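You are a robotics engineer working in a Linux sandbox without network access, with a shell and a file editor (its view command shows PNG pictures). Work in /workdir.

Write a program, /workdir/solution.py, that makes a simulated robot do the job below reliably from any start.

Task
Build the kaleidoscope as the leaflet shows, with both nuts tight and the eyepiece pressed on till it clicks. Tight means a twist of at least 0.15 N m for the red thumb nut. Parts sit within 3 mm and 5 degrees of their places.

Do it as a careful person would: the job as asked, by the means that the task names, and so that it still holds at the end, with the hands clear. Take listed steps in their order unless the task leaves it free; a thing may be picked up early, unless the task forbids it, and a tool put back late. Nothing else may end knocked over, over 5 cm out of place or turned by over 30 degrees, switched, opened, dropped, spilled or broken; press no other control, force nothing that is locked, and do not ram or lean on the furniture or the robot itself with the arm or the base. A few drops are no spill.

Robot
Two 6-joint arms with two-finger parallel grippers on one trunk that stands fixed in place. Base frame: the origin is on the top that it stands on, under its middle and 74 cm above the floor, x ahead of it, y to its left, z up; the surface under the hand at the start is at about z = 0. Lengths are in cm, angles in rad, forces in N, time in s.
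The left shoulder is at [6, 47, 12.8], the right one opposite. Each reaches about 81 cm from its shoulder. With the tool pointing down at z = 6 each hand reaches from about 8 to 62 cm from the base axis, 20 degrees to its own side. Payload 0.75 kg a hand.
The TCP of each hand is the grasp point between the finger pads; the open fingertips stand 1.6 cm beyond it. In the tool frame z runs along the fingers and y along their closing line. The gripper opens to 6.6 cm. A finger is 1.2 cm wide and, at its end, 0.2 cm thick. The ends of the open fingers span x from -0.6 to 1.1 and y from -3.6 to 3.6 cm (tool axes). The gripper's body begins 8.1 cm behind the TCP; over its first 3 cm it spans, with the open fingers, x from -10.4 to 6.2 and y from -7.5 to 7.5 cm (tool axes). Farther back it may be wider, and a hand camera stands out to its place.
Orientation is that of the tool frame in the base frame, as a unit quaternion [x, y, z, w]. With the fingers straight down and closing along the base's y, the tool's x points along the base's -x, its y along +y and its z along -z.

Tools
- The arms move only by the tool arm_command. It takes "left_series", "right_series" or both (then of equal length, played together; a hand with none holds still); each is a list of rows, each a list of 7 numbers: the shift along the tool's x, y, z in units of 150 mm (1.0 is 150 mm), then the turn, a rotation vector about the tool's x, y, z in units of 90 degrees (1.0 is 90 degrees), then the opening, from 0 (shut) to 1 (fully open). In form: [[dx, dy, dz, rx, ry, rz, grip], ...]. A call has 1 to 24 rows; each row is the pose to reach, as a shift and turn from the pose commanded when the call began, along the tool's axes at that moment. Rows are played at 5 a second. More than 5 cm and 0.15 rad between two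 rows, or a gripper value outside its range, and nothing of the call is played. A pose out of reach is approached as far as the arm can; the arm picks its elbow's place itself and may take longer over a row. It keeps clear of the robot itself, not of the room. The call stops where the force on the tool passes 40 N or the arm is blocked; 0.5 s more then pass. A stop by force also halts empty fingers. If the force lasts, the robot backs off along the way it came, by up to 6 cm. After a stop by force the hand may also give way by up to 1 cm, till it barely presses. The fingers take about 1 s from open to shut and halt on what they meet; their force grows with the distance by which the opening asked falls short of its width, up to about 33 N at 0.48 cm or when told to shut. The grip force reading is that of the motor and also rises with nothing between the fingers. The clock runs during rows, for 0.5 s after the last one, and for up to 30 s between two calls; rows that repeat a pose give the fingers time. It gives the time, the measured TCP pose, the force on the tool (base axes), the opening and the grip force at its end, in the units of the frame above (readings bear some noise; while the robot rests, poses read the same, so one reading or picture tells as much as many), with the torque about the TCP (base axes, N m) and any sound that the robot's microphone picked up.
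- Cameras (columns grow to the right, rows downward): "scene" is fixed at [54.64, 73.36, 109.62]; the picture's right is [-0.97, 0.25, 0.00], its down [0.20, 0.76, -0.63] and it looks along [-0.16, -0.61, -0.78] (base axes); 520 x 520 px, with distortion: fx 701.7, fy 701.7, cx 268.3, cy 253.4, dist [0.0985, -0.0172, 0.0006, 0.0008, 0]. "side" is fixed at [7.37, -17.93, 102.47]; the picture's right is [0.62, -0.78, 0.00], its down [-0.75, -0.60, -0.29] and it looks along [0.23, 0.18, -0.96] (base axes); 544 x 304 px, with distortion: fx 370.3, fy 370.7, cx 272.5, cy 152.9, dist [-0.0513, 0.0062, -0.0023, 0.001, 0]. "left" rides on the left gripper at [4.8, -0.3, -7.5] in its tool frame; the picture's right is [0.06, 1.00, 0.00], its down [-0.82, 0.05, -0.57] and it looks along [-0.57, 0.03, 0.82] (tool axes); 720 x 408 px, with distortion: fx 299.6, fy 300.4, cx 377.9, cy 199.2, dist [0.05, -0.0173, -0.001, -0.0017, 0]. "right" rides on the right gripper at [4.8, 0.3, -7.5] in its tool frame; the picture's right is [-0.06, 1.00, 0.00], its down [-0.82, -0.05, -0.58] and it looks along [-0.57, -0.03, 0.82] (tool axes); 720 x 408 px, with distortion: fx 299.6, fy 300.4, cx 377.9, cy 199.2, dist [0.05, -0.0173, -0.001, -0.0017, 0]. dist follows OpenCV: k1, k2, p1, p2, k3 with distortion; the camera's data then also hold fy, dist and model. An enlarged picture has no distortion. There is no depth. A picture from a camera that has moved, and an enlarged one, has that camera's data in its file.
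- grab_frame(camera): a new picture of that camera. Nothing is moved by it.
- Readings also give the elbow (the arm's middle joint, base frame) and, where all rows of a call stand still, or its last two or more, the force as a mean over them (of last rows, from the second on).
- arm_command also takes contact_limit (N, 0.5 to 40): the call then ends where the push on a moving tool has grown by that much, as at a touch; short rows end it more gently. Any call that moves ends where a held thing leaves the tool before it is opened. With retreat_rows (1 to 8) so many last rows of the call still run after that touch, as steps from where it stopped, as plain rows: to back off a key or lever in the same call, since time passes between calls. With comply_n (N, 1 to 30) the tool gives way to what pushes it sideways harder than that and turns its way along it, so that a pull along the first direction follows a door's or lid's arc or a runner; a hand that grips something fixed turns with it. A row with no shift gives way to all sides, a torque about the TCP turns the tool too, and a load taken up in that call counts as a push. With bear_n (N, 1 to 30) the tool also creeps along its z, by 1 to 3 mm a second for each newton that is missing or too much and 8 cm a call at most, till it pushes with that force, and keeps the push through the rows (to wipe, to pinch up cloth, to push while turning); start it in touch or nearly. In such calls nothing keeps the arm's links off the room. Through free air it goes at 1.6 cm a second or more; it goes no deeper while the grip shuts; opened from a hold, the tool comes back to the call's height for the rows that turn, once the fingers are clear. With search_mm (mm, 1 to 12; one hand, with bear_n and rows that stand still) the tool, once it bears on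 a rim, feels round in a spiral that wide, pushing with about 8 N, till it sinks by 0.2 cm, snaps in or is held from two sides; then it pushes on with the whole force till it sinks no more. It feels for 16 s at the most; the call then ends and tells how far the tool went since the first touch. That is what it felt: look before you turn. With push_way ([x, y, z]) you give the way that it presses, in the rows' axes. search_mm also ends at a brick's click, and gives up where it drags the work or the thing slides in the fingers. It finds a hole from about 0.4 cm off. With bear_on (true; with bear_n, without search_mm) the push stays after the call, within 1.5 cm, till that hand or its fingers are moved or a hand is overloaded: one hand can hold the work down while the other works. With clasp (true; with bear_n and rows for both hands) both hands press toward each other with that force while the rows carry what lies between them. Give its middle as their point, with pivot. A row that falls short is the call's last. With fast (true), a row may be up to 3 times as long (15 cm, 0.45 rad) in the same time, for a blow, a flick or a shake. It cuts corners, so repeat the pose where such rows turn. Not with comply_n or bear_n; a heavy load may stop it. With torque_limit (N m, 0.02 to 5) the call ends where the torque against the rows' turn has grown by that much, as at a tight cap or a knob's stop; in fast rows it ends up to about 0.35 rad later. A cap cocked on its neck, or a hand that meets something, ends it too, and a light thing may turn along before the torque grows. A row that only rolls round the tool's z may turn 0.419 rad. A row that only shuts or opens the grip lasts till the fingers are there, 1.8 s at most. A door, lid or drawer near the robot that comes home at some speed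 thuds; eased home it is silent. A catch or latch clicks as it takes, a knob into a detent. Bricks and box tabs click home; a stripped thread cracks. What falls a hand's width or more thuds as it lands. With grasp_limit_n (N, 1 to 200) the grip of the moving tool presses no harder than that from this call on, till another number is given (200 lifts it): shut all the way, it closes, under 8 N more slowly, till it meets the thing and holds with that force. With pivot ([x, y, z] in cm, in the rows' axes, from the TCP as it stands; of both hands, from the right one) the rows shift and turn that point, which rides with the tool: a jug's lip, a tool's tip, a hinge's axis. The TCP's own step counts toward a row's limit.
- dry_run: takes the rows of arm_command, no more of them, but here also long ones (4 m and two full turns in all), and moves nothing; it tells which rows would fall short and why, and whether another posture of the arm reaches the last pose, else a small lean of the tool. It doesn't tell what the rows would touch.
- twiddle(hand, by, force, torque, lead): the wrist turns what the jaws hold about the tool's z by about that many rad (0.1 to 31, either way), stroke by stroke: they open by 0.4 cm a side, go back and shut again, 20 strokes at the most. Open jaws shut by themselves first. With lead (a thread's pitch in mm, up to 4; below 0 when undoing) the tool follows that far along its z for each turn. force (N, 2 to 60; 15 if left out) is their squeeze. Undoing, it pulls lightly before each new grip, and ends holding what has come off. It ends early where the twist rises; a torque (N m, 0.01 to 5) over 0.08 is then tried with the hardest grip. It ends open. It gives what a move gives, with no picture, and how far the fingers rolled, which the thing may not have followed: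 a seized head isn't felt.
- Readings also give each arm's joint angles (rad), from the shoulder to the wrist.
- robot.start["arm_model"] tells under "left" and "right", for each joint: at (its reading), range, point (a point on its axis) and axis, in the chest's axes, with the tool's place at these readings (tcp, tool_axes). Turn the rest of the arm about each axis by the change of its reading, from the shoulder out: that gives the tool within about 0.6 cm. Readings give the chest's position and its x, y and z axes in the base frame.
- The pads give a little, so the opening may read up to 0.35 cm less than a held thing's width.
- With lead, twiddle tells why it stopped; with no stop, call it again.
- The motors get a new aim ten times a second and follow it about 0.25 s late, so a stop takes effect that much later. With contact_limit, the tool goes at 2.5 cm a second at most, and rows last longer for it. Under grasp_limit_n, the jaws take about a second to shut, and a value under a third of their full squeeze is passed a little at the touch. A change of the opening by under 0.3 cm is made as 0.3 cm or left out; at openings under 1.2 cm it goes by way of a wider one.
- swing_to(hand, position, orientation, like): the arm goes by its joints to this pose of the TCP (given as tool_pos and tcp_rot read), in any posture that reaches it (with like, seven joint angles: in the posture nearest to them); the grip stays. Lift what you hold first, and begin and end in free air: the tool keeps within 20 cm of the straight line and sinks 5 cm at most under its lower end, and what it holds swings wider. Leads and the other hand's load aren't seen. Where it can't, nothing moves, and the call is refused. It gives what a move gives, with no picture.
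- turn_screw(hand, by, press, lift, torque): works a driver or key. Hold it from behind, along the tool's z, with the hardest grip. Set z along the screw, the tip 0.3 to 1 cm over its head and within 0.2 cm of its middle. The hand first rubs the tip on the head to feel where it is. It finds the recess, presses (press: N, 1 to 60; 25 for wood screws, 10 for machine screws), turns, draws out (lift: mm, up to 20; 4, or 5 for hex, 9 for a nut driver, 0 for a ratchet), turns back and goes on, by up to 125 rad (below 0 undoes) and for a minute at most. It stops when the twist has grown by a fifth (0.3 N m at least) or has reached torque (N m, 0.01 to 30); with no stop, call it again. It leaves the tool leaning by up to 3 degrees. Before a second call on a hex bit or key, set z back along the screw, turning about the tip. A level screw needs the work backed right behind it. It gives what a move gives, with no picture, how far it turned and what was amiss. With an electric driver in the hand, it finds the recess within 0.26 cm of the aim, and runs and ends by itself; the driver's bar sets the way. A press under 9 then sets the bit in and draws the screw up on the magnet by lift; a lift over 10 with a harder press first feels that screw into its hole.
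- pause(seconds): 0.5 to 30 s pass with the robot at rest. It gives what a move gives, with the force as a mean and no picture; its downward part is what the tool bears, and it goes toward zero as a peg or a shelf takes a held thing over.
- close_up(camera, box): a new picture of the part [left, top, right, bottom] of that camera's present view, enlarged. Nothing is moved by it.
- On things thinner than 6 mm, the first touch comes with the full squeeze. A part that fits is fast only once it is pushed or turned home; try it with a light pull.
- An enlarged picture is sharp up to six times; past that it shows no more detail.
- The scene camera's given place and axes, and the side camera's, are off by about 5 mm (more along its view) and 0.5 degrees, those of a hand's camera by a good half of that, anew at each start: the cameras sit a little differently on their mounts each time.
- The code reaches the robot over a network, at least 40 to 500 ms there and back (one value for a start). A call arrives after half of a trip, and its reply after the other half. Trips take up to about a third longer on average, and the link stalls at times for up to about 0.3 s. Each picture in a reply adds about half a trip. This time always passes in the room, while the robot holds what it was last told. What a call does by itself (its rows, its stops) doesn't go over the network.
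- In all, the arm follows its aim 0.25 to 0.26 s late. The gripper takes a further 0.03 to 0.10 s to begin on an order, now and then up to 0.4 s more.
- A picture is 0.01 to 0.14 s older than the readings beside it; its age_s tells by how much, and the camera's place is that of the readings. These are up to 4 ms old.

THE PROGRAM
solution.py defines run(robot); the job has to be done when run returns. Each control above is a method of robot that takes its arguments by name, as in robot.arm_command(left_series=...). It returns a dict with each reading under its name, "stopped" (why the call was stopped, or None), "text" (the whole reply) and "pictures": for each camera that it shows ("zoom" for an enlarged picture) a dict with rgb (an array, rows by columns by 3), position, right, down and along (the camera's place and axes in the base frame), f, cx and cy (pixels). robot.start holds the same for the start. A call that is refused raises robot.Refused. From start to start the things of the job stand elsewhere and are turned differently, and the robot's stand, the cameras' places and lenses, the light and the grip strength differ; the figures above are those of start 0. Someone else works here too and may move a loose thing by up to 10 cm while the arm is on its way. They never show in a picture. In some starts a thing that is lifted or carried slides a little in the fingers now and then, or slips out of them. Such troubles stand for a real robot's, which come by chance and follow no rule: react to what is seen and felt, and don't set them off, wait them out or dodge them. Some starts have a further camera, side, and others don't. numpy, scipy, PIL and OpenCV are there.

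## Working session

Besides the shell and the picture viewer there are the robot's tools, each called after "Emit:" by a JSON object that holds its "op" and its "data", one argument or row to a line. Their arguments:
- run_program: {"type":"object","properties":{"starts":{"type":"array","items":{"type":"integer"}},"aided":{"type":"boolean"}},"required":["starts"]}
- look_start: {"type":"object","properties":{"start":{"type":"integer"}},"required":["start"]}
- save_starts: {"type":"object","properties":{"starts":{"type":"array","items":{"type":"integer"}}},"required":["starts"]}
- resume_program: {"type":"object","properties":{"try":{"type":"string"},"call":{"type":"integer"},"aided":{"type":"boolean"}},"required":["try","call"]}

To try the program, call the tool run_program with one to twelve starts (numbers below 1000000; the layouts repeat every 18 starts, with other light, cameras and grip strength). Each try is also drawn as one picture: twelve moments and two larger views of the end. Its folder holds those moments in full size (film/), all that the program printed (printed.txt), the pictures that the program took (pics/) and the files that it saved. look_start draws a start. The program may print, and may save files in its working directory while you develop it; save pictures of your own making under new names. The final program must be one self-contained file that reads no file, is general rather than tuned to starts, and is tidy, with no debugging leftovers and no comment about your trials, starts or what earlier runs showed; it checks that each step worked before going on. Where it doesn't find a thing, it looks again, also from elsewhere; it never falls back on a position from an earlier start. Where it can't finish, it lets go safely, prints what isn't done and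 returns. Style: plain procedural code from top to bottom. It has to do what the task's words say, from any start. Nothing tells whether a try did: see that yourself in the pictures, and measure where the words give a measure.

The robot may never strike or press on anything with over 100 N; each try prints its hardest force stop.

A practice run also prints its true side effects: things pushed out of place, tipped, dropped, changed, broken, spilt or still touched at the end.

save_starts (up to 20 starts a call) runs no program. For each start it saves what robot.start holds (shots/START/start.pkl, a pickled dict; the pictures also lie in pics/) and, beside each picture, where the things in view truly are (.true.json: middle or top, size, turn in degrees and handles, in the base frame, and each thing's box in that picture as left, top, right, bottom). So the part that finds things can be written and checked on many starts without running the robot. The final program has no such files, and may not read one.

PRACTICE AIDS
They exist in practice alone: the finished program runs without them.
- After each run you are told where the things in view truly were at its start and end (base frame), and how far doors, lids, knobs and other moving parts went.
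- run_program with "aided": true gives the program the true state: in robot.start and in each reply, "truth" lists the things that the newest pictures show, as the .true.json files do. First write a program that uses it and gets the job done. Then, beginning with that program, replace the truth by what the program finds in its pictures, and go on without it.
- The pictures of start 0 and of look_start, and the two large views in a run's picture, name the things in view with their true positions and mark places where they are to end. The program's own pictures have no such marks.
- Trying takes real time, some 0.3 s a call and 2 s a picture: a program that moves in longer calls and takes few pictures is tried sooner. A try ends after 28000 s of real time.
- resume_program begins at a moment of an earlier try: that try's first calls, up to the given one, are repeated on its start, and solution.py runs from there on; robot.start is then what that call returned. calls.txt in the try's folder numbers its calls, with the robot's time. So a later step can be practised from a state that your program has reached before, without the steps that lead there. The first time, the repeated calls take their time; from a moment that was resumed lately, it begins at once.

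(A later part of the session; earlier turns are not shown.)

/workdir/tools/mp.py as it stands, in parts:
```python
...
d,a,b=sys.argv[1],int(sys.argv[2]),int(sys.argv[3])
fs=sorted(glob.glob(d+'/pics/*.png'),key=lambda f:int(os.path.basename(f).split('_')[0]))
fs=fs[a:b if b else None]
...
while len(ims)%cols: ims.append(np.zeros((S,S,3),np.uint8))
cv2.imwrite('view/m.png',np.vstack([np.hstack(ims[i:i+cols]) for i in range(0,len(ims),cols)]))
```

```bash
cd /workdir && cat > /tmp/mp2.py <<'EOF'
import sys,glob,os,cv2,numpy as np
d,a,b,S=sys.argv[1],int(sys.argv[2]),int(sys.argv[3]),int(sys.argv[4])
fs=sorted(glob.glob(d+'/pics/*.png'),key=lambda f:int(os.path.basename(f).split('_')[0]))
fs=[f for f in fs if a<=int(os.path.basename(f).split('_')[0])<=b]
cols=1600//S
ims=[]
for f in fs:
    im=cv2.imread(f); h,w=im.shape[:2]; s=S/max(h,w); im=cv2.resize(im,(int(w*s),int(h*s)),interpolation=cv2.INTER_AREA)
    c=np.zeros((S,S,3),np.uint8); c[:im.shape[0],:im.shape[1]]=im
    cv2.putText(c,os.path.basename(f)[:-4],(3,14),0,0.5,(0,255,255),1); ims.append(c)
while len(ims)%cols: ims.append(np.zeros((S,S,3),np.uint8))
cv2.imwrite('view/m.png',np.vstack([np.hstack(ims[i:i+cols]) for i in range(0,len(ims),cols)]))
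print(len(fs))
EOF
cp /tmp/mp2.py tools/mp2.py; ./py tools/mp2.py runs/038_start913 380 440 266
```

```text
28
```

View /workdir/view/m.png

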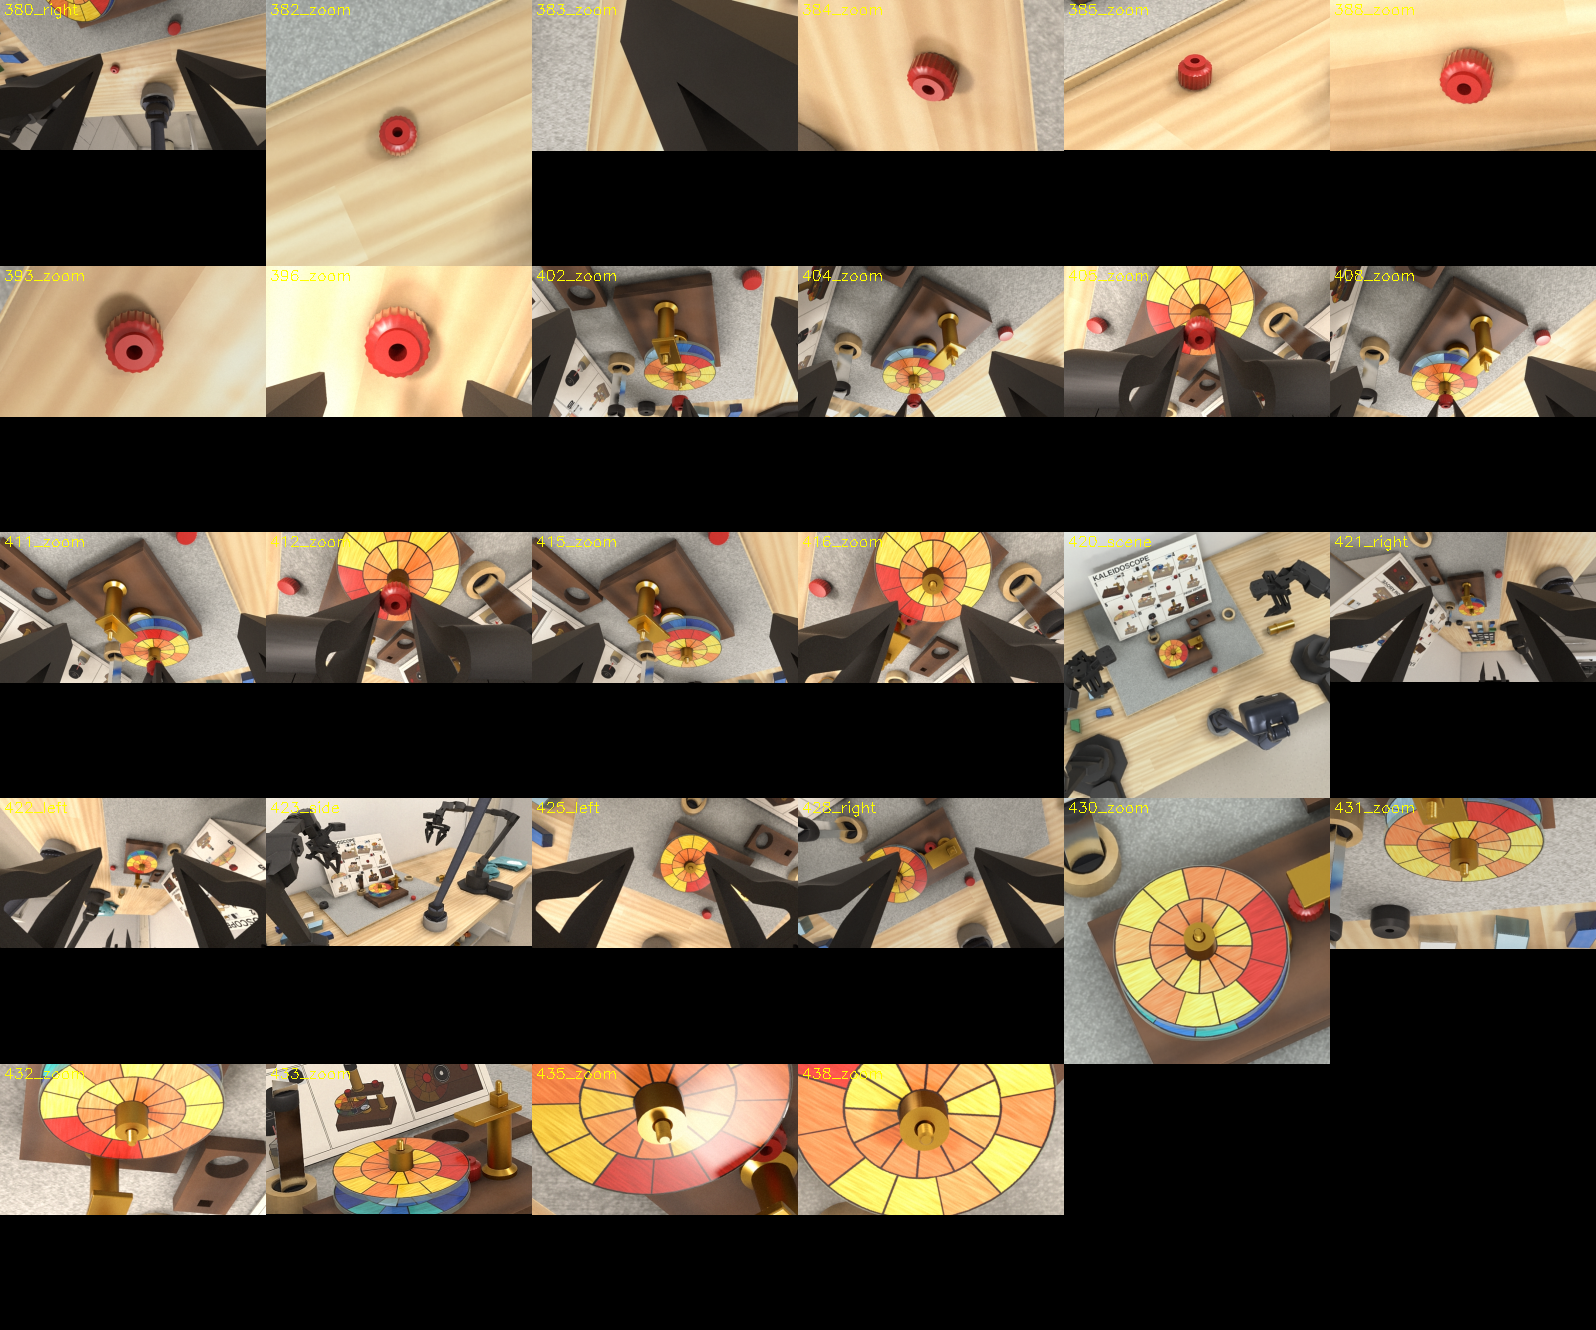

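```bash
cd /workdir && cat > /tmp/c.py <<'EOF'
import cv2,numpy as np
d='runs/038_start913/pics/'
ims=[cv2.resize(cv2.imread(d+f'{n}_zoom.png'),(780,442)) for n in (404,405,411,412,408,416)]
cv2.imwrite('view/m.png',np.vstack([np.hstack(ims[i:i+2]) for i in (0,2,4)]))
print(cv2.imread(d+'411_zoom.png').shape)
EOF
./py /tmp/c.py; sed -n 345,372p runs/038_start913/calls.txt | tr '\n' ';'; echo; cat runs/038_start913/pics/412_zoom.json | tr -d ' \n' | cut -c1-700; echo; grep -n "axle nut\|post nut" solution.py | cut -c1-200; grep -n "^SEEN\|^SURE\|^CLEAR\|^PAD\|^TIP" solution.py; cat exp/h3.py | head -80
```

```text
(411, 720, 3)
345 650.4 s close_up;346 655.1 s arm_command;347 656.1 s arm_command;348 660.4 s arm_command;349 660.5 s close_up;350 665.0 s arm_command;351 671.1 s arm_command;352 671.2 s close_up;353 673.0 s arm_command;354 674.0 s arm_command;355 675.0 s arm_command;356 676.9 s arm_command;357 680.7 s arm_command;358 680.8 s close_up;359 685.3 s arm_command;360 685.4 s close_up;361 685.6 s close_up;362 688.0 s arm_command;363 689.4 s arm_command;364 689.5 s close_up;365 694.1 s arm_command;366 694.2 s close_up;367 694.4 s close_up;368 696.4 s arm_command;369 698.0 s arm_command;370 698.1 s close_up;371 698.3 s close_up;372 702.6 s arm_command;
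{"position":[27.78,9.68,19.52],"right":[0.8365,0.5448,-0.0594],"down":[0.4349,-0.594,0.6767],"along":[0.3334,-0.5919,-0.7339],"f":356.6,"cx":356.9,"cy":231.7,"age_s":0.035}

377:        "blue wheel": wheel_shape(BLUE), "orange wheel": wheel_shape(ORANGE), "axle nut": nut, "post nut": nut,
399:    "axle nut": part(RED, "foot", -4.02, 8.45, 0.9, 2.4, (1.15, 0.95), short=0.47, thread=0.6),
401:    "post nut": part(RED, "foot", 6.8, 10.62, 0.95, 2.4, (1.15, 0.95), short=0.47, thread=0.6),
405:SMALL = ("spacer", "mirror", "axle nut", "post nut", "eyepiece")
407:FINDING_ORDER = ("orange wheel", "blue wheel", "arm", "tube", "axle nut", "post nut", "eyepiece", "prism",
1875:    arm, under, snug, tight, away = job.arms[hand], ["arm"] * (name == "post nut"), False, False, True
244:TIP, FULL_GAP, BOARD_TOP = 1.55, 6.61, 1.0
245:PAD = np.array([0.4, 0, 1.1])
413:SEEN, CLEAR, SURE = 0.47, 0.62, 0.8


# ======== dev harness
import pickle, time, os
np.set_printoptions(precision=2,suppress=True,linewidth=200)
TRUE={'spacer':'black spacer','mirror':'round mirror','blue wheel':'blue glass wheel','orange wheel':'orange glass wheel','arm':'wooden arm','tube':'brass tube','prism':'mirror prism','axle nut':'red thumb nut','post nut':'red thumb nut','eyepiece':'black eyepiece'}
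DEV=SimpleNamespace(t=0,n=0,job=None,fits=0,verbose=True,truth=None,depth=0,save=True)
class Count:
    def __init__(s,r): s.r=r; s.start=r.start; s.Refused=r.Refused; DEV.truth=r.start.get('truth')
    def __getattr__(s,k):
        f=getattr(s.r,k)
        def g(**kw):
            DEV.n+=1; r=f(**kw); DEV.last=r; DEV.t=r.get('t',DEV.t)
            if r.get('truth'): DEV.truth=r['truth']
            ex=[l for l in r['text'].split('\n') if l and not l.startswith(('left_','right_','left joints allow','right joints allow','chest','t:','truth','stops so far'))] if k not in('grab_frame','close_up') else []
            if ex: say('   !',k,ex)
            return r
        return g
def say(*a):
    with open('log.txt','a') as f: print('%4.0f #%d'%(DEV.t,DEV.n),' '*DEV.depth,*a,file=f)
def pack(v):
    v=SimpleNamespace(**{**vars(v),'blockers':[(SimpleNamespace(solids=s.solids,balls=s.balls),T) for s,T in v.blockers]})
    d=dict(v.__dict__); d['gain']=getattr(v,'gain',np.ones(3)); d['image']=cv2.imencode('.jpg',np.clip(v.image/d['gain']+.5,0,255).astype(np.uint8),[cv2.IMWRITE_JPEG_QUALITY,95,cv2.IMWRITE_JPEG_SAMPLING_FACTOR,cv2.IMWRITE_JPEG_SAMPLING_FACTOR_444])[1]
    return {k:x for k,x in d.items() if k in('image','f','centre','width','height','holder','mount','blockers','camera','gain')}
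def store(tag,**d):
    DEV.fits+=1
    if DEV.save: pickle.dump(d,open('d%03d_%s.pkl'%(DEV.fits,tag.replace(' ','_')),'wb'))
    return DEV.fits
def truth_now(job,name):
    for c in ('scene','side'):
        if c in job.mounts and DEV.truth:
            r=job.robot.grab_frame(camera=c); L=[t for t in r.get('truth',[]) if t['name']==TRUE.get(name,'kaleidoscope '+name)]
            if L:
                t=min(L,key=lambda t:size(np.array(t['centre'])-job.poses[name][:3,3]) if name in job.poses else 0); return t['centre'],t['yaw'],t['tilt'],t['foot_top_z']
def brief(x):
    if isinstance(x,dict) and 'text' in x: return 'stop' if x['stopped'] else 'ok'
    if isinstance(x,dict): return {k:round(float(v),2) for k,v in x.items()}
    if isinstance(x,SimpleNamespace) and hasattr(x,'hand'): return '%s lean %.0f cost %.1f open %.1f place %s'%(x.hand,np.arccos(np.clip(-x.grip[2,2],-1,1))/DEG,x.cost,x.opening,None if x.place is None else (x.place[:3,3],round(lean_of(x.place)/DEG)))
    if isinstance(x,list) and len(x)>6: return len(x)
    if isinstance(x,np.ndarray) and x.shape==(4,4): return x[:3,3]
    if isinstance(x,list) and x and not isinstance(x[0],str): return len(x)
    return x if not callable(x) else ''
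def trace(*names,only_false=False):
    for n in names:
        def w(f,n=n):
            def g(job,*a,**k):
                DEV.depth+=1; t=time.process_time()
                try: r=f(job,*a,**k)
                finally: DEV.depth-=1
                if not only_false or not r: say(n,*[brief(x) for x in a],'->',brief(r),'cpu %.1f'%(time.process_time()-t))
                return r
            return g
        if n in globals(): globals()[n]=w(globals()[n])
def state(job,h):
    r=DEV.last; return 'F %s T %s gap %s'%(r.get(h+'_contact_force'),r.get(h+'_ft_torque'),r.get(h+'_finger_gap'))
_adjust=adjust
def adjust(poses,shapes,sightings,ties,slack=.25):
    fit=_adjust(poses,shapes,sightings,ties,slack)
    if getattr(DEV,'insight',0) and not getattr(DEV,'inrel',0): DEV.fit=(poses,sightings,ties,fit); DEV.full=getattr(DEV,"full",0)+1
    return fit
_sight=sight
def sight(job,hand,names,*a,**k):
    before=dict(job.poses); DEV.full=0; DEV.insight=1; ok=_sight(job,hand,names,*a,**k); DEV.insight=0; poses,si,ties,fit=DEV.fit; m={n:match(fit,n)[0] for _,n in si}; V=list({id(v):v for v,_ in si}.values())
    n=store('sight_'+names[-1],views=[pack(v) for v in V],before=before,start=poses,after=fit.poses,names=list(m),ties=ties,matches=m)
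    o=[]
    for x in m:
        e=pose_error(inv(before[x])@fit.poses[x]); o.append('%s %.2f/%.0f mm%s deg%s'%(x,m[x],match(fit,x)[1],((fit.poses[x][:3,3]-before[x][:3,3])*10).round(1),(e[:3]/DEG).round(1)))
    say(' sight d%d'%n,hand,len(V),'ALT' if DEV.full>1 else '','' if ok else 'UNSEEN',' | '.join(o)); return ok
_glide=glide
def glide(job,hand,goal,stride=1.5,**k):
    r=_glide(job,hand,goal,stride,**k)
    if getattr(DEV,'trail',None) is not None: arm=job.arms[hand]; DEV.trail.append('mm%s dq%s drift%s %s'%(((job.poses[hand][:3,3]-goal[:3,3])*10).round(1),((arm.joints-readings_for(arm,goal))/DEG).round(1),(arm.drift/DEG).round(1),state(job,hand)))
    if stride==.8: L=job.arms[hand].load; say('  glide err mm',((job.poses[hand][:3,3]-goal[:3,3])*10).round(1),'over seat %.2f'%height_over_seat(job,L) if L else '',state(job,hand))
    return r
_settle=settle
def settle(job,hand,goal,*a,**k):
    n=DEV.n; DEV.trail=[]; r=_settle(job,hand,goal,*a,**k); say('  settle',r,DEV.n-n,((job.poses[hand][:3,3]-goal[:3,3])*10).round(1)); T=DEV.trail; DEV.trail=None
    if not r:
        for l in T: say('    trail',l)
        say('    trail q',job.arms[hand].joints,'d%d'%store('held',views=[pack(still_view(job,c,job.poses[hand][None,:3,3],8)) for c in job.mounts if in_view(job,c,job.poses[hand][:3,3])],poses=dict(job.poses),goal=goal))
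```

View /workdir/view/m.png

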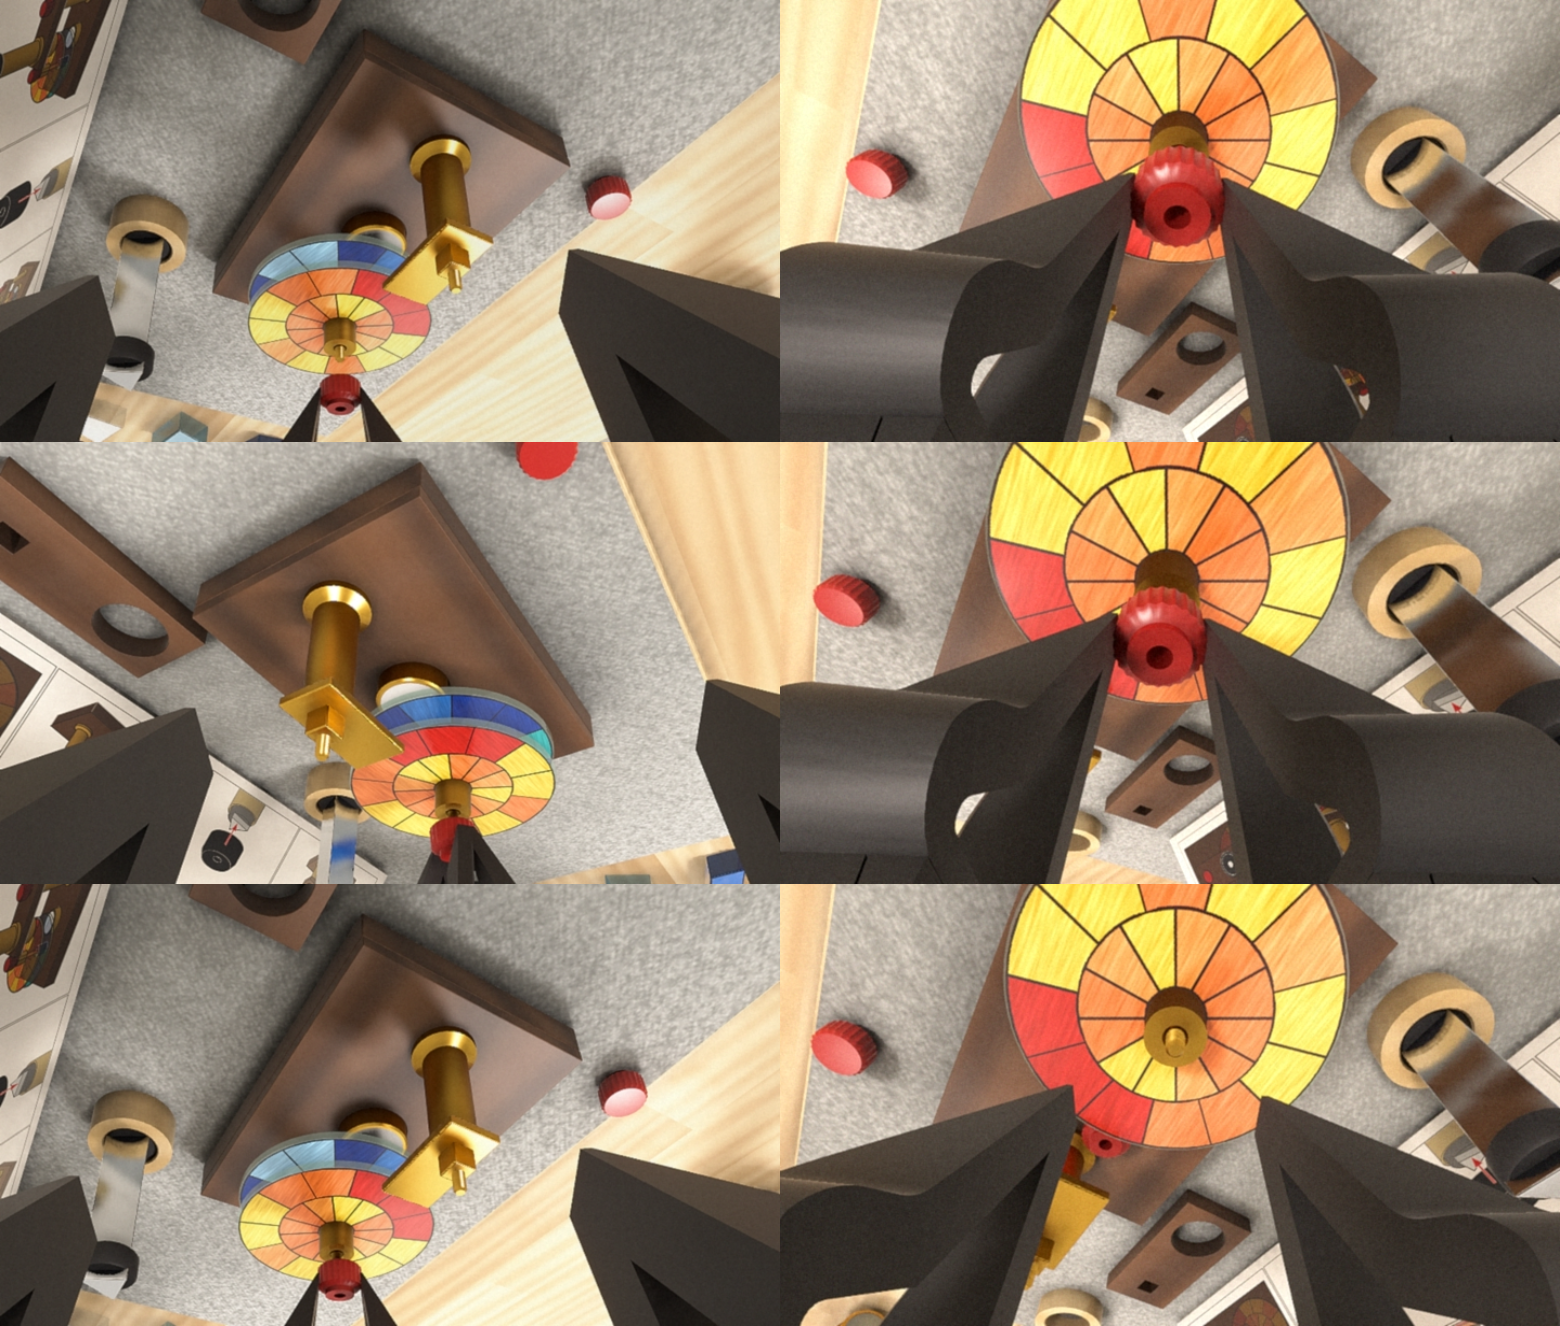

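```bash
cd /workdir && ./py tools/mp2.py runs/038_start913 343 396 266; ls runs/038_start913/pics/*.png | xargs -n1 basename | awk -F_ '$1>=300 && $1<=380' | tr '\n' ' '; sed -n 255,420p solution.py
```

```text
18
310_zoom.png 312_zoom.png 313_zoom.png 316_zoom.png 317_zoom.png 322_zoom.png 330_zoom.png 332_zoom.png 333_zoom.png 339_zoom.png 342_zoom.png 343_zoom.png 347_zoom.png 348_zoom.png 355_zoom.png 368_scene.png 369_right.png 370_left.png 371_side.png 373_left.png 375_left.png 380_right.png             return [0.91 + 0.195 * back if near else -0.11 - 0.355 * back,
                    side * (gap / 2 + (0.11 + 0.44 * back if outer else 0.097 * back)), TIP - back]
        inner, outer, near, far = [0, -side, -0.1], [0, side, 0.44], [1, 0, 0.2], [-1, 0, 0.36]
        add_line(shape, corner(0, 1, 0), corner(0, 0, 0), inner, UP)
        add_line(shape, corner(0, 1, 1), corner(3.3, 1, 1), near, outer)
        add_line(shape, corner(0, 0, 0), corner(4.5, 0, 0), far, inner)
        add_line(shape, corner(0, 1, 0), corner(3, 1, 0), near, inner)
        wedge = [corner(back, n, o) for back in (0, 5) for n in (0, 1) for o in (0, 1)]
        add_solid(shape, np.array(wedge + [corner(7, 0, 0), [-2.6, side * (gap / 2 + 2.35), TIP - 7]]))
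        outline = ((2.0, -3.7), (2.55, -4.9), (2.5, -5.6), (2.25, -8.2), (-2.2, -8.2), (-2.9, -5.6))
        root = [[x, side * (gap / 2 + y), z] for x, z in outline for y in (0.097 * (TIP - z), 2.35)]
        add_solid(shape, np.array(root))
    add_solid(shape, box_corners([-2.3, -7.5, -10.8], [2.3, 7.5, -8.0]))
    add_solid(shape, box_corners([-3.2, -3.6, -22], [3.2, 3.6, -10.8]))
    add_solid(shape, box_corners([2.3, -1.4, -9.8], [6.2, 1.4, -7.0]))
    bracket = ((-9.8, -9.8), (-11, -12.5), (-7.5, -14.5), (-3, -14), (-2.3, -8))
    add_solid(shape, np.array([[x, y, z] for y in (-2.4, 2.4) for x, z in bracket]))
    shape.cloud = np.vstack([((solid.corners + solid.corners[:, None]) / 2)[np.triu_indices(len(solid.corners))]
                             for solid in shape.solids])
    return shape


@lru_cache
def bar_shape(half_width, length):
    shape = new_shape()
    add_box(shape, [-half_width, -half_width, 0], [half_width, half_width, length], None, spacing=2.5)
    return shape


def foot_shape():
    shape = new_shape()
    add_box(shape, [-9.8, -6.5, 0.28], [9.8, 6.5, 2.6], WALNUT)
    add_circle(shape, 1.96, 2.6, [0, 1], [-1, 0], (0.2, 0))
    add_lathe(shape, [(0.29, 2.6), (0.29, 9.24), (0.19, 9.34), (0, 9.34)], BRASS, (-4.02, 0), unseen=(1,))
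    add_lathe(shape, [(1.6, 2.6), (1.6, 3.01), (1.09, 3.31), (1.09, 8.83)], BRASS, (6.8, 0))
    add_box(shape, [2.81, -1.385, 8.83], [8.27, 1.385, 9.2], BRASS)
    add_box(shape, [6.227, -0.573, 9.2], [7.373, 0.573, 10.4], BRASS, floor=False)
    add_lathe(shape, [(0.3, 10.4), (0.3, 11.47), (0.2, 11.57), (0, 11.57)], BRASS, (6.8, 0), unseen=(1,))
    return shape


def lathe_shape(profile, stuff, unseen=()):
    shape = new_shape()
    add_lathe(shape, profile, stuff, unseen=unseen)
    return shape


def wheel_shape(stuff):
    shape = lathe_shape([(0, 0), (5.68, 0), (5.68, 0.38), (5.62, 0.45), (1.0, 0.45)], stuff, unseen=(1, 2))
    add_lathe(shape, [(1.0, 0.45), (1.0, 2.0), (0.4, 2.0), (0.33, 1.9)], BRASS)
    add_circle(shape, 1.0, 0.45, [0, 1], [1, 0])
    return shape


def mirror_shape():
    shape = lathe_shape([(0, 0), (1.8, 0), (1.9, 0.1), (1.9, 1.78), (1.8, 1.9), (0, 1.9)], BRASS, unseen=(1,))
    add_circle(shape, 1.65, 1.9, [0, 1], [0, 1])
    return shape


def arm_shape():
    shape = new_shape()
    add_box(shape, [-5.6, -2.6, 0.03], [5.6, 2.6, 1.39], WALNUT)
    add_circle(shape, 1.85, 1.39, [0, 1], [-1, 0], (-3.0, 0))
    for quarter in range(4):
        R = turn_z(quarter * np.pi / 2)
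        add_line(shape, R @ [0.64, -0.64, 1.39] + [3.6, 0, 0], R @ [0.64, 0.64, 1.39] + [3.6, 0, 0], UP, -R[:, 0])
    return shape


def prism_shape():
    shape = lathe_shape([(0, 9.9), (1.43, 9.9), (1.43, 11.25), (0, 11.25)], DARK)
    add_lathe(shape, [(0, 0), (1.43, 0), (1.43, 1.35), (0, 1.35)], DARK)
    corners = ring_points(1.42, 0, 3)
    for a, b, c in zip(corners, np.roll(corners, -1, 0), np.roll(corners, -2, 0)):
        add_line(shape, a + UP * 1.35, a + UP * 9.9, -c, -b)
        add_line(shape, a + UP * 11.78, b + UP * 11.78, UP, -c)
    add_solid(shape, np.vstack([corners, corners + UP * 11.78]))
    shape.cloud = np.vstack([shape.cloud] + [ring_points(1.42, z, 6) for z in np.arange(1.8, 12, 0.7)])
    return shape


def slab_shape():
    shape = new_shape()
    add_box(shape, [-25, -30, 0], [25, 30, BOARD_TOP], FELT, floor=False, spacing=5)
    return shape


def board_shape():
    """The board with its two holder rings; x runs away from the robot."""
    shape = new_shape()
    shape.edges = slab_shape().edges
    for outer, inner, top, at in HOLDERS:
        add_circle(shape, outer, top, [1, 0], [0, 1], at)
        rims = [ring_points(radius, z, 40, at) for radius in (outer, inner) for z in (1.2, 2.2, top)]
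        face = [ring_points(radius, top, 40, at) for radius in np.arange(inner + 0.1, outer, 0.1)]
        shape.cloud = np.vstack([shape.cloud] + rims + face)
        for k in range(0, 40, 4):
            add_solid(shape, np.vstack([rim[[k, k - 4]] for rim in rims]))
    return shape


def leaflet_shape():
    """The leaflet that leans on the far half of the board, in the board's frame."""
    shape = new_shape()
    low, high, face = np.array([5.05, 0, 1.1]), np.array([19.1, 0, 27.5]), [-0.88, 0, 0.47]
    across = np.array([0, 21.0, 0])
    for side in (-1, 1):
        add_line(shape, low + side * across, high + side * across, face, [1, side, -0.5])
    add_line(shape, low - across, low + across, face, [0.4, 0, -1])
    add_line(shape, high - across, high + across, face, [1, 0, 0])
    add_solid(shape, np.array([end + side * across for end in (low, high, [24.4, 0, 1.1]) for side in (-1, 1)]), PAPER)
    shape.cloud = np.array([a + (high - a) * share + side * across for a in (low, np.array([24.4, 0, 1.1]))
                            for share in np.linspace(0, 1, 26) for side in np.linspace(-1, 1, 30 if a is low else 4)])
    return shape


def all_shapes():
    nut = lathe_shape([(0, 0), (0.7, 0), (0.7, 0.55), (1.2, 0.55), (1.2, 1.58), (1.085, 1.8), (0, 1.8)], RED)
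    return {
        "board": board_shape(), "leaflet": leaflet_shape(), "foot": foot_shape(),
        "mirror": mirror_shape(), "arm": arm_shape(), "prism": prism_shape(),
        "blue wheel": wheel_shape(BLUE), "orange wheel": wheel_shape(ORANGE), "axle nut": nut, "post nut": nut,
        "spacer": lathe_shape([(0.33, 0.08), (0.41, 0), (0.9, 0), (0.9, 1.8), (0.41, 1.8), (0.33, 1.72)], DARK),
        "eyepiece": lathe_shape([(0, 0), (2.15, 0), (2.15, 1.6), (1.8, 2.3), (0.45, 2.3), (0.45, 2.0)], DARK),
        "tube": lathe_shape([(0, 0), (1.66, 0), (1.77, 0.1), (1.77, 3.2), (2.19, 3.2), (2.19, 3.8), (1.79, 3.8),
                             (1.79, 10.8), (1.6, 10.8), (1.5, 10.6)], BRASS, unseen=(1,))}


def part(stuff, host, x, z, entry, width, holds, hold_x=0.0, short=0.0, leeway=(0.4, 0.03), thread=0.0):
    """A part's seat lies at x, z in its host. It meets the host entry above the seat and is let go short of it.

    It is gripped across width at hold_x, at one height from above and another from below. Seated, it may lean and
    shift by leeway. A nut has the length thread left to go when it first stands on its screw.
    """
    return SimpleNamespace(stuff=stuff, host=host, seat=frame(None, [x, 0, z]), entry=entry, width=width, holds=holds,
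                           hold_x=hold_x, short=short, leeway=leeway, thread=thread)


PARTS = {
    "spacer": part(DARK, "foot", -4.02, 2.6, 6.74, 1.8, (1.0, 0.8), short=0.15),
    "mirror": part(BRASS, "foot", 0.2, 1.9, 0.7, 3.8, (1.45, 0.5), short=0.15),
    "blue wheel": part(BLUE, "foot", -4.02, 4.4, 4.94, 2.0, (1.35, 1.35), leeway=(1.0, 0.03)),
    "orange wheel": part(ORANGE, "foot", -4.02, 6.4, 2.94, 2.0, (1.35, 1.35), leeway=(1.0, 0.03)),
    "axle nut": part(RED, "foot", -4.02, 8.45, 0.9, 2.4, (1.15, 0.95), short=0.47, thread=0.6),
    "arm": part(WALNUT, "foot", 3.2, 9.2, 1.2, 5.2, (0.75, 0.75), hold_x=3.3, leeway=((0.4, 0.4, 2.0), 0.04)),
    "post nut": part(RED, "foot", 6.8, 10.62, 0.95, 2.4, (1.15, 0.95), short=0.47, thread=0.6),
    "tube": part(BRASS, "arm", -3.0, -1.8, 3.2, 3.56, (5.8, 5.8), leeway=(0.5, 0.06)),
    "prism": part(DARK, "tube", 0, 0.3, 10.5, 2.86, (10.9, 0.6), short=1.15, leeway=(0.5, 0.05)),
    "eyepiece": part(DARK, "tube", 0, 10.8, 1.3, 4.3, (1.1, 0.9), short=0.1)}
SMALL = ("spacer", "mirror", "axle nut", "post nut", "eyepiece")
ROUND = SMALL + ("blue wheel", "orange wheel", "tube")
FINDING_ORDER = ("orange wheel", "blue wheel", "arm", "tube", "axle nut", "post nut", "eyepiece", "prism",
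                 "spacer", "mirror")

# ---------------------------------------------------------------- fitting models to pictures

PIXEL_SHIFT, FELT_LEVEL = 0.25, 135.0
SEEN, CLEAR, SURE = 0.47, 0.62, 0.8


def ramp(x, none, full):
    return np.clip((x - none) / (full - none), 0, 1)


def likeness(colours, stuff):
```

```bash
cd /workdir && sed -n 1425,1572p solution.py
```

```text
    """Free postures from which the hand's camera looks at one of the targets."""
    arm, tree, rng, found = job.arms[hand], obstacles(job, hand), job.rng, []
    for _ in range(2500):
        T = looking_pose(job, hand, rng.choice(targets), rng.uniform(-np.pi, np.pi), rng.uniform(20, 80) * DEG,
                         rng.uniform(24, 34), rng.normal(0, 0.25))
        q = joints_for(arm, T)
        handy = T[2, 3] > 18 and abs(T[1, 3]) < 55 and abs(q[5]) < 2.6 and strain(arm, q) < 1.6
        if handy and room_at(job, hand, tree, q, margin, HIGH) >= margin:
            found.append(q)
            if len(found) == 70:
                break
    return found


def calibrate_arms(job):
    """Each hand looks at the foot from the postures that tell most about its errors. Tells whether the looks agree."""
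    records, expected = [], job.poses["foot"]
    for hand, arm in job.arms.items():
        choice = viewpoints(job, hand, [apply(job.poses["foot"], UP * 4)], 5)
        for _ in range(min(11, len(choice))):
            normal, misfits = calibrate(job, records, expected)
            while max(misfits, default=0) > 4.5:
                records.pop(misfits.argmax())
                normal, misfits = calibrate(job, records, expected)
            count = sum(record[0] == hand for record in records)
            if count >= 5:
                break
            spread = np.linalg.inv(normal)
            gains = [np.linalg.slogdet(POSE_NOISE + slopes @ spread @ slopes.T)[1] - 0.5 * np.abs(q - arm.joints).max()
                     for q in choice for slopes in [calibration_slopes(job, hand, q)]]
            if travel(job, hand, true_pose(arm, choice.pop(int(np.argmax(gains)))), 4):
                records += filter(None, [foot_record(job, hand, 4.0 if count < 2 else 1.5)])
        stand_by(job, [hand])
    misfits = calibrate(job, records, expected)[1]
    return all(sum(record[0] == hand for record in records) >= 4 for hand in HANDS) and misfits.max() < 6


def still_view(job, camera, points=None, margin=0.0):
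    """A picture, whole or of these points, placed in the base frame so that it stays of use when the hand moves on."""
    view = full_view(job, camera) if points is None else close_view(job, camera, points, margin)
    view.holder, view.mount = "base", job.poses[camera] @ view.mount
    view.free = 1 - cv2.dilate(covered(view, view.blockers), np.ones((9, 9))).astype(np.float32)
    balance(job, view, points is None)
    return view


def sighting_gain(job, hand, q, cells):
    """What a picture from this posture would tell about the place of a thing in each cell."""
    arm, neighbour = job.arms[hand], job.arms[other(hand)]
    camera = true_pose(arm, q) @ job.mounts[hand]
    x, y, z = apply(inv(camera), cells).T
    bodies = arm_bodies(arm, q, FULL_GAP)[:1] + arm_bodies(neighbour, neighbour.joints, neighbour.gap)[:2]
    bodies += [(job.shapes[name], job.poses[name]) for name in job.poses if name in job.shapes]
    seen = (np.abs(x) < z) & (np.abs(y) < 0.58 * z) & ~hidden(cells, camera[:3, 3], bodies)
    rays = unit(cells - camera[:3, 3])
    return (np.eye(3) - rays[:, :, None] * rays[:, None]) * (seen * (30 / np.maximum(z, 20)) ** 2)[:, None, None]


def look_round(job, cells, count, closely=None):
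    """Pictures from every camera, and from the count postures of the free hands that show most of the cells.

    They are whole pictures, or enlarged ones of the points given as closely.
    """
    hands, options = [hand for hand in HANDS if not job.arms[hand].load], []
    stand_by(job)
    for hand in hands:
        options += [(hand, q, sighting_gain(job, hand, q, cells)) for q in viewpoints(job, hand, cells, 3)]
    cameras = [camera for camera in job.mounts if closely is None or in_view(job, camera, closely.mean(0))]
    views = [still_view(job, camera, closely) for camera in cameras]
    known, chosen = 0.15 * np.eye(3) + sum(sighting_gain(job, hand, job.arms[hand].joints, cells) for hand in HANDS), []
    for _ in range(min(count, len(options))):
        chosen.append(options.pop(int(np.argmax([np.linalg.slogdet(known + gain)[1].sum() for _, _, gain in options]))))
        known = known + chosen[-1][2]
    for hand in hands:
        arm, postures = job.arms[hand], [q for h, q, _ in chosen if h == hand]
        while postures:
            postures.sort(key=lambda q: -len(joint_line(arm.joints, q)))
            if travel(job, hand, true_pose(arm, postures.pop()), 2.5):
                views.append(still_view(job, hand, closely))
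        stand_by(job, [hand])
    return views


def cells_round(job, around, radius):
    """Points over the table, within radius of a point, that a hand can reach."""
    cells = np.array(list(product(np.arange(2, 68, 4.0), np.arange(-66, 56, 4.0), [2.0])))
    reach = np.array([np.linalg.norm((cells - arm.shoulder)[:, :2], axis=1) for arm in job.arms.values()]).min(0)
    cells = cells[(reach > 12) & (reach < 70)]
    distances = np.linalg.norm((cells - around)[:, :2], axis=1)
    return cells[distances < radius + distances.min()]


def find_station(job):
    """Finds the board and the foot, in the first of the cameras that shows both clearly."""
    for attempt in range(3):
        clear_the_view(job, attempt)
        for camera in sorted(job.mounts, key=lambda c: c in HANDS):
            views = [still_view(job, camera)]
            if find_fixture(job, views, "foot") and find_fixture(job, views, "board"):
                return True
            for name in ("foot", "board", "leaflet"):
                job.poses.pop(name, None)
    return False


def aim_camera(job, view):
    """Corrects a fixed camera's pose, and that of its still view, by the foot, the board and the leaflet."""
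    loose = SimpleNamespace(**{**vars(view), "holder": view.camera, "mount": np.eye(4)})
    poses, given = dict(job.poses), job.poses[view.camera]
    poses[view.camera] = shifted(given, -best_shift(loose, "foot", poses, job.shapes, 4)[0])
    sightings = [(loose, name) for name in ("foot", "board", "leaflet")]
    fit = adjust(poses, job.shapes, sightings, [tie(view.camera, "base", given, 0.6, [0.6, 0.6, 1])], 0.5)
    if match(fit, "foot")[0] > SEEN:
        view.mount = job.poses[view.camera] = fit.poses[view.camera]


def survey(job):
    """Finds the board and the foot, measures the arms against them, and gives pictures of the whole table."""
    for _ in range(3):
        if find_station(job) and calibrate_arms(job):
            views = look_round(job, cells_round(job, MIDDLE, 70), 8)
            if find_fixture(job, [view for view in views if view.camera in HANDS], "board"):
                for view in views:
                    if view.camera not in HANDS:
                        aim_camera(job, view)
                return views
    return None


def find_at(job, name, places):
    """Looks closely at the first of these places, in doubt from more sides, till the part is clearly seen at one."""
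    cube = box_corners([-1] * 3, [1] * 3)
    for T in places[:5]:
        for count, needed in ((2, CLEAR + 0.02), (4, CLEAR), (5, CLEAR - 0.05)):
            middle = middle_of(job, name, T)
            radius = np.linalg.norm(apply(T, job.shapes[name].cloud) - middle, axis=1).max() + 0.3
            T, score = best_pose(job, look_round(job, middle + 0.7 * cube, count, middle + radius * cube), name, T)
            if score > needed:
                job.poses[name] = T @ frame(turn_y(np.pi), UP * 1.8) if name == "spacer" and T[2, 2] < 0 else T
                return True
            if score < SEEN + 0.03:
                break
    return False


def search_for(job, name):
    """Looks for a part in its seat, round its last place, all over the table and on top of other things."""
    last = job.last_seen.get(name, MIDDLE) * [1, 1, 0]
```

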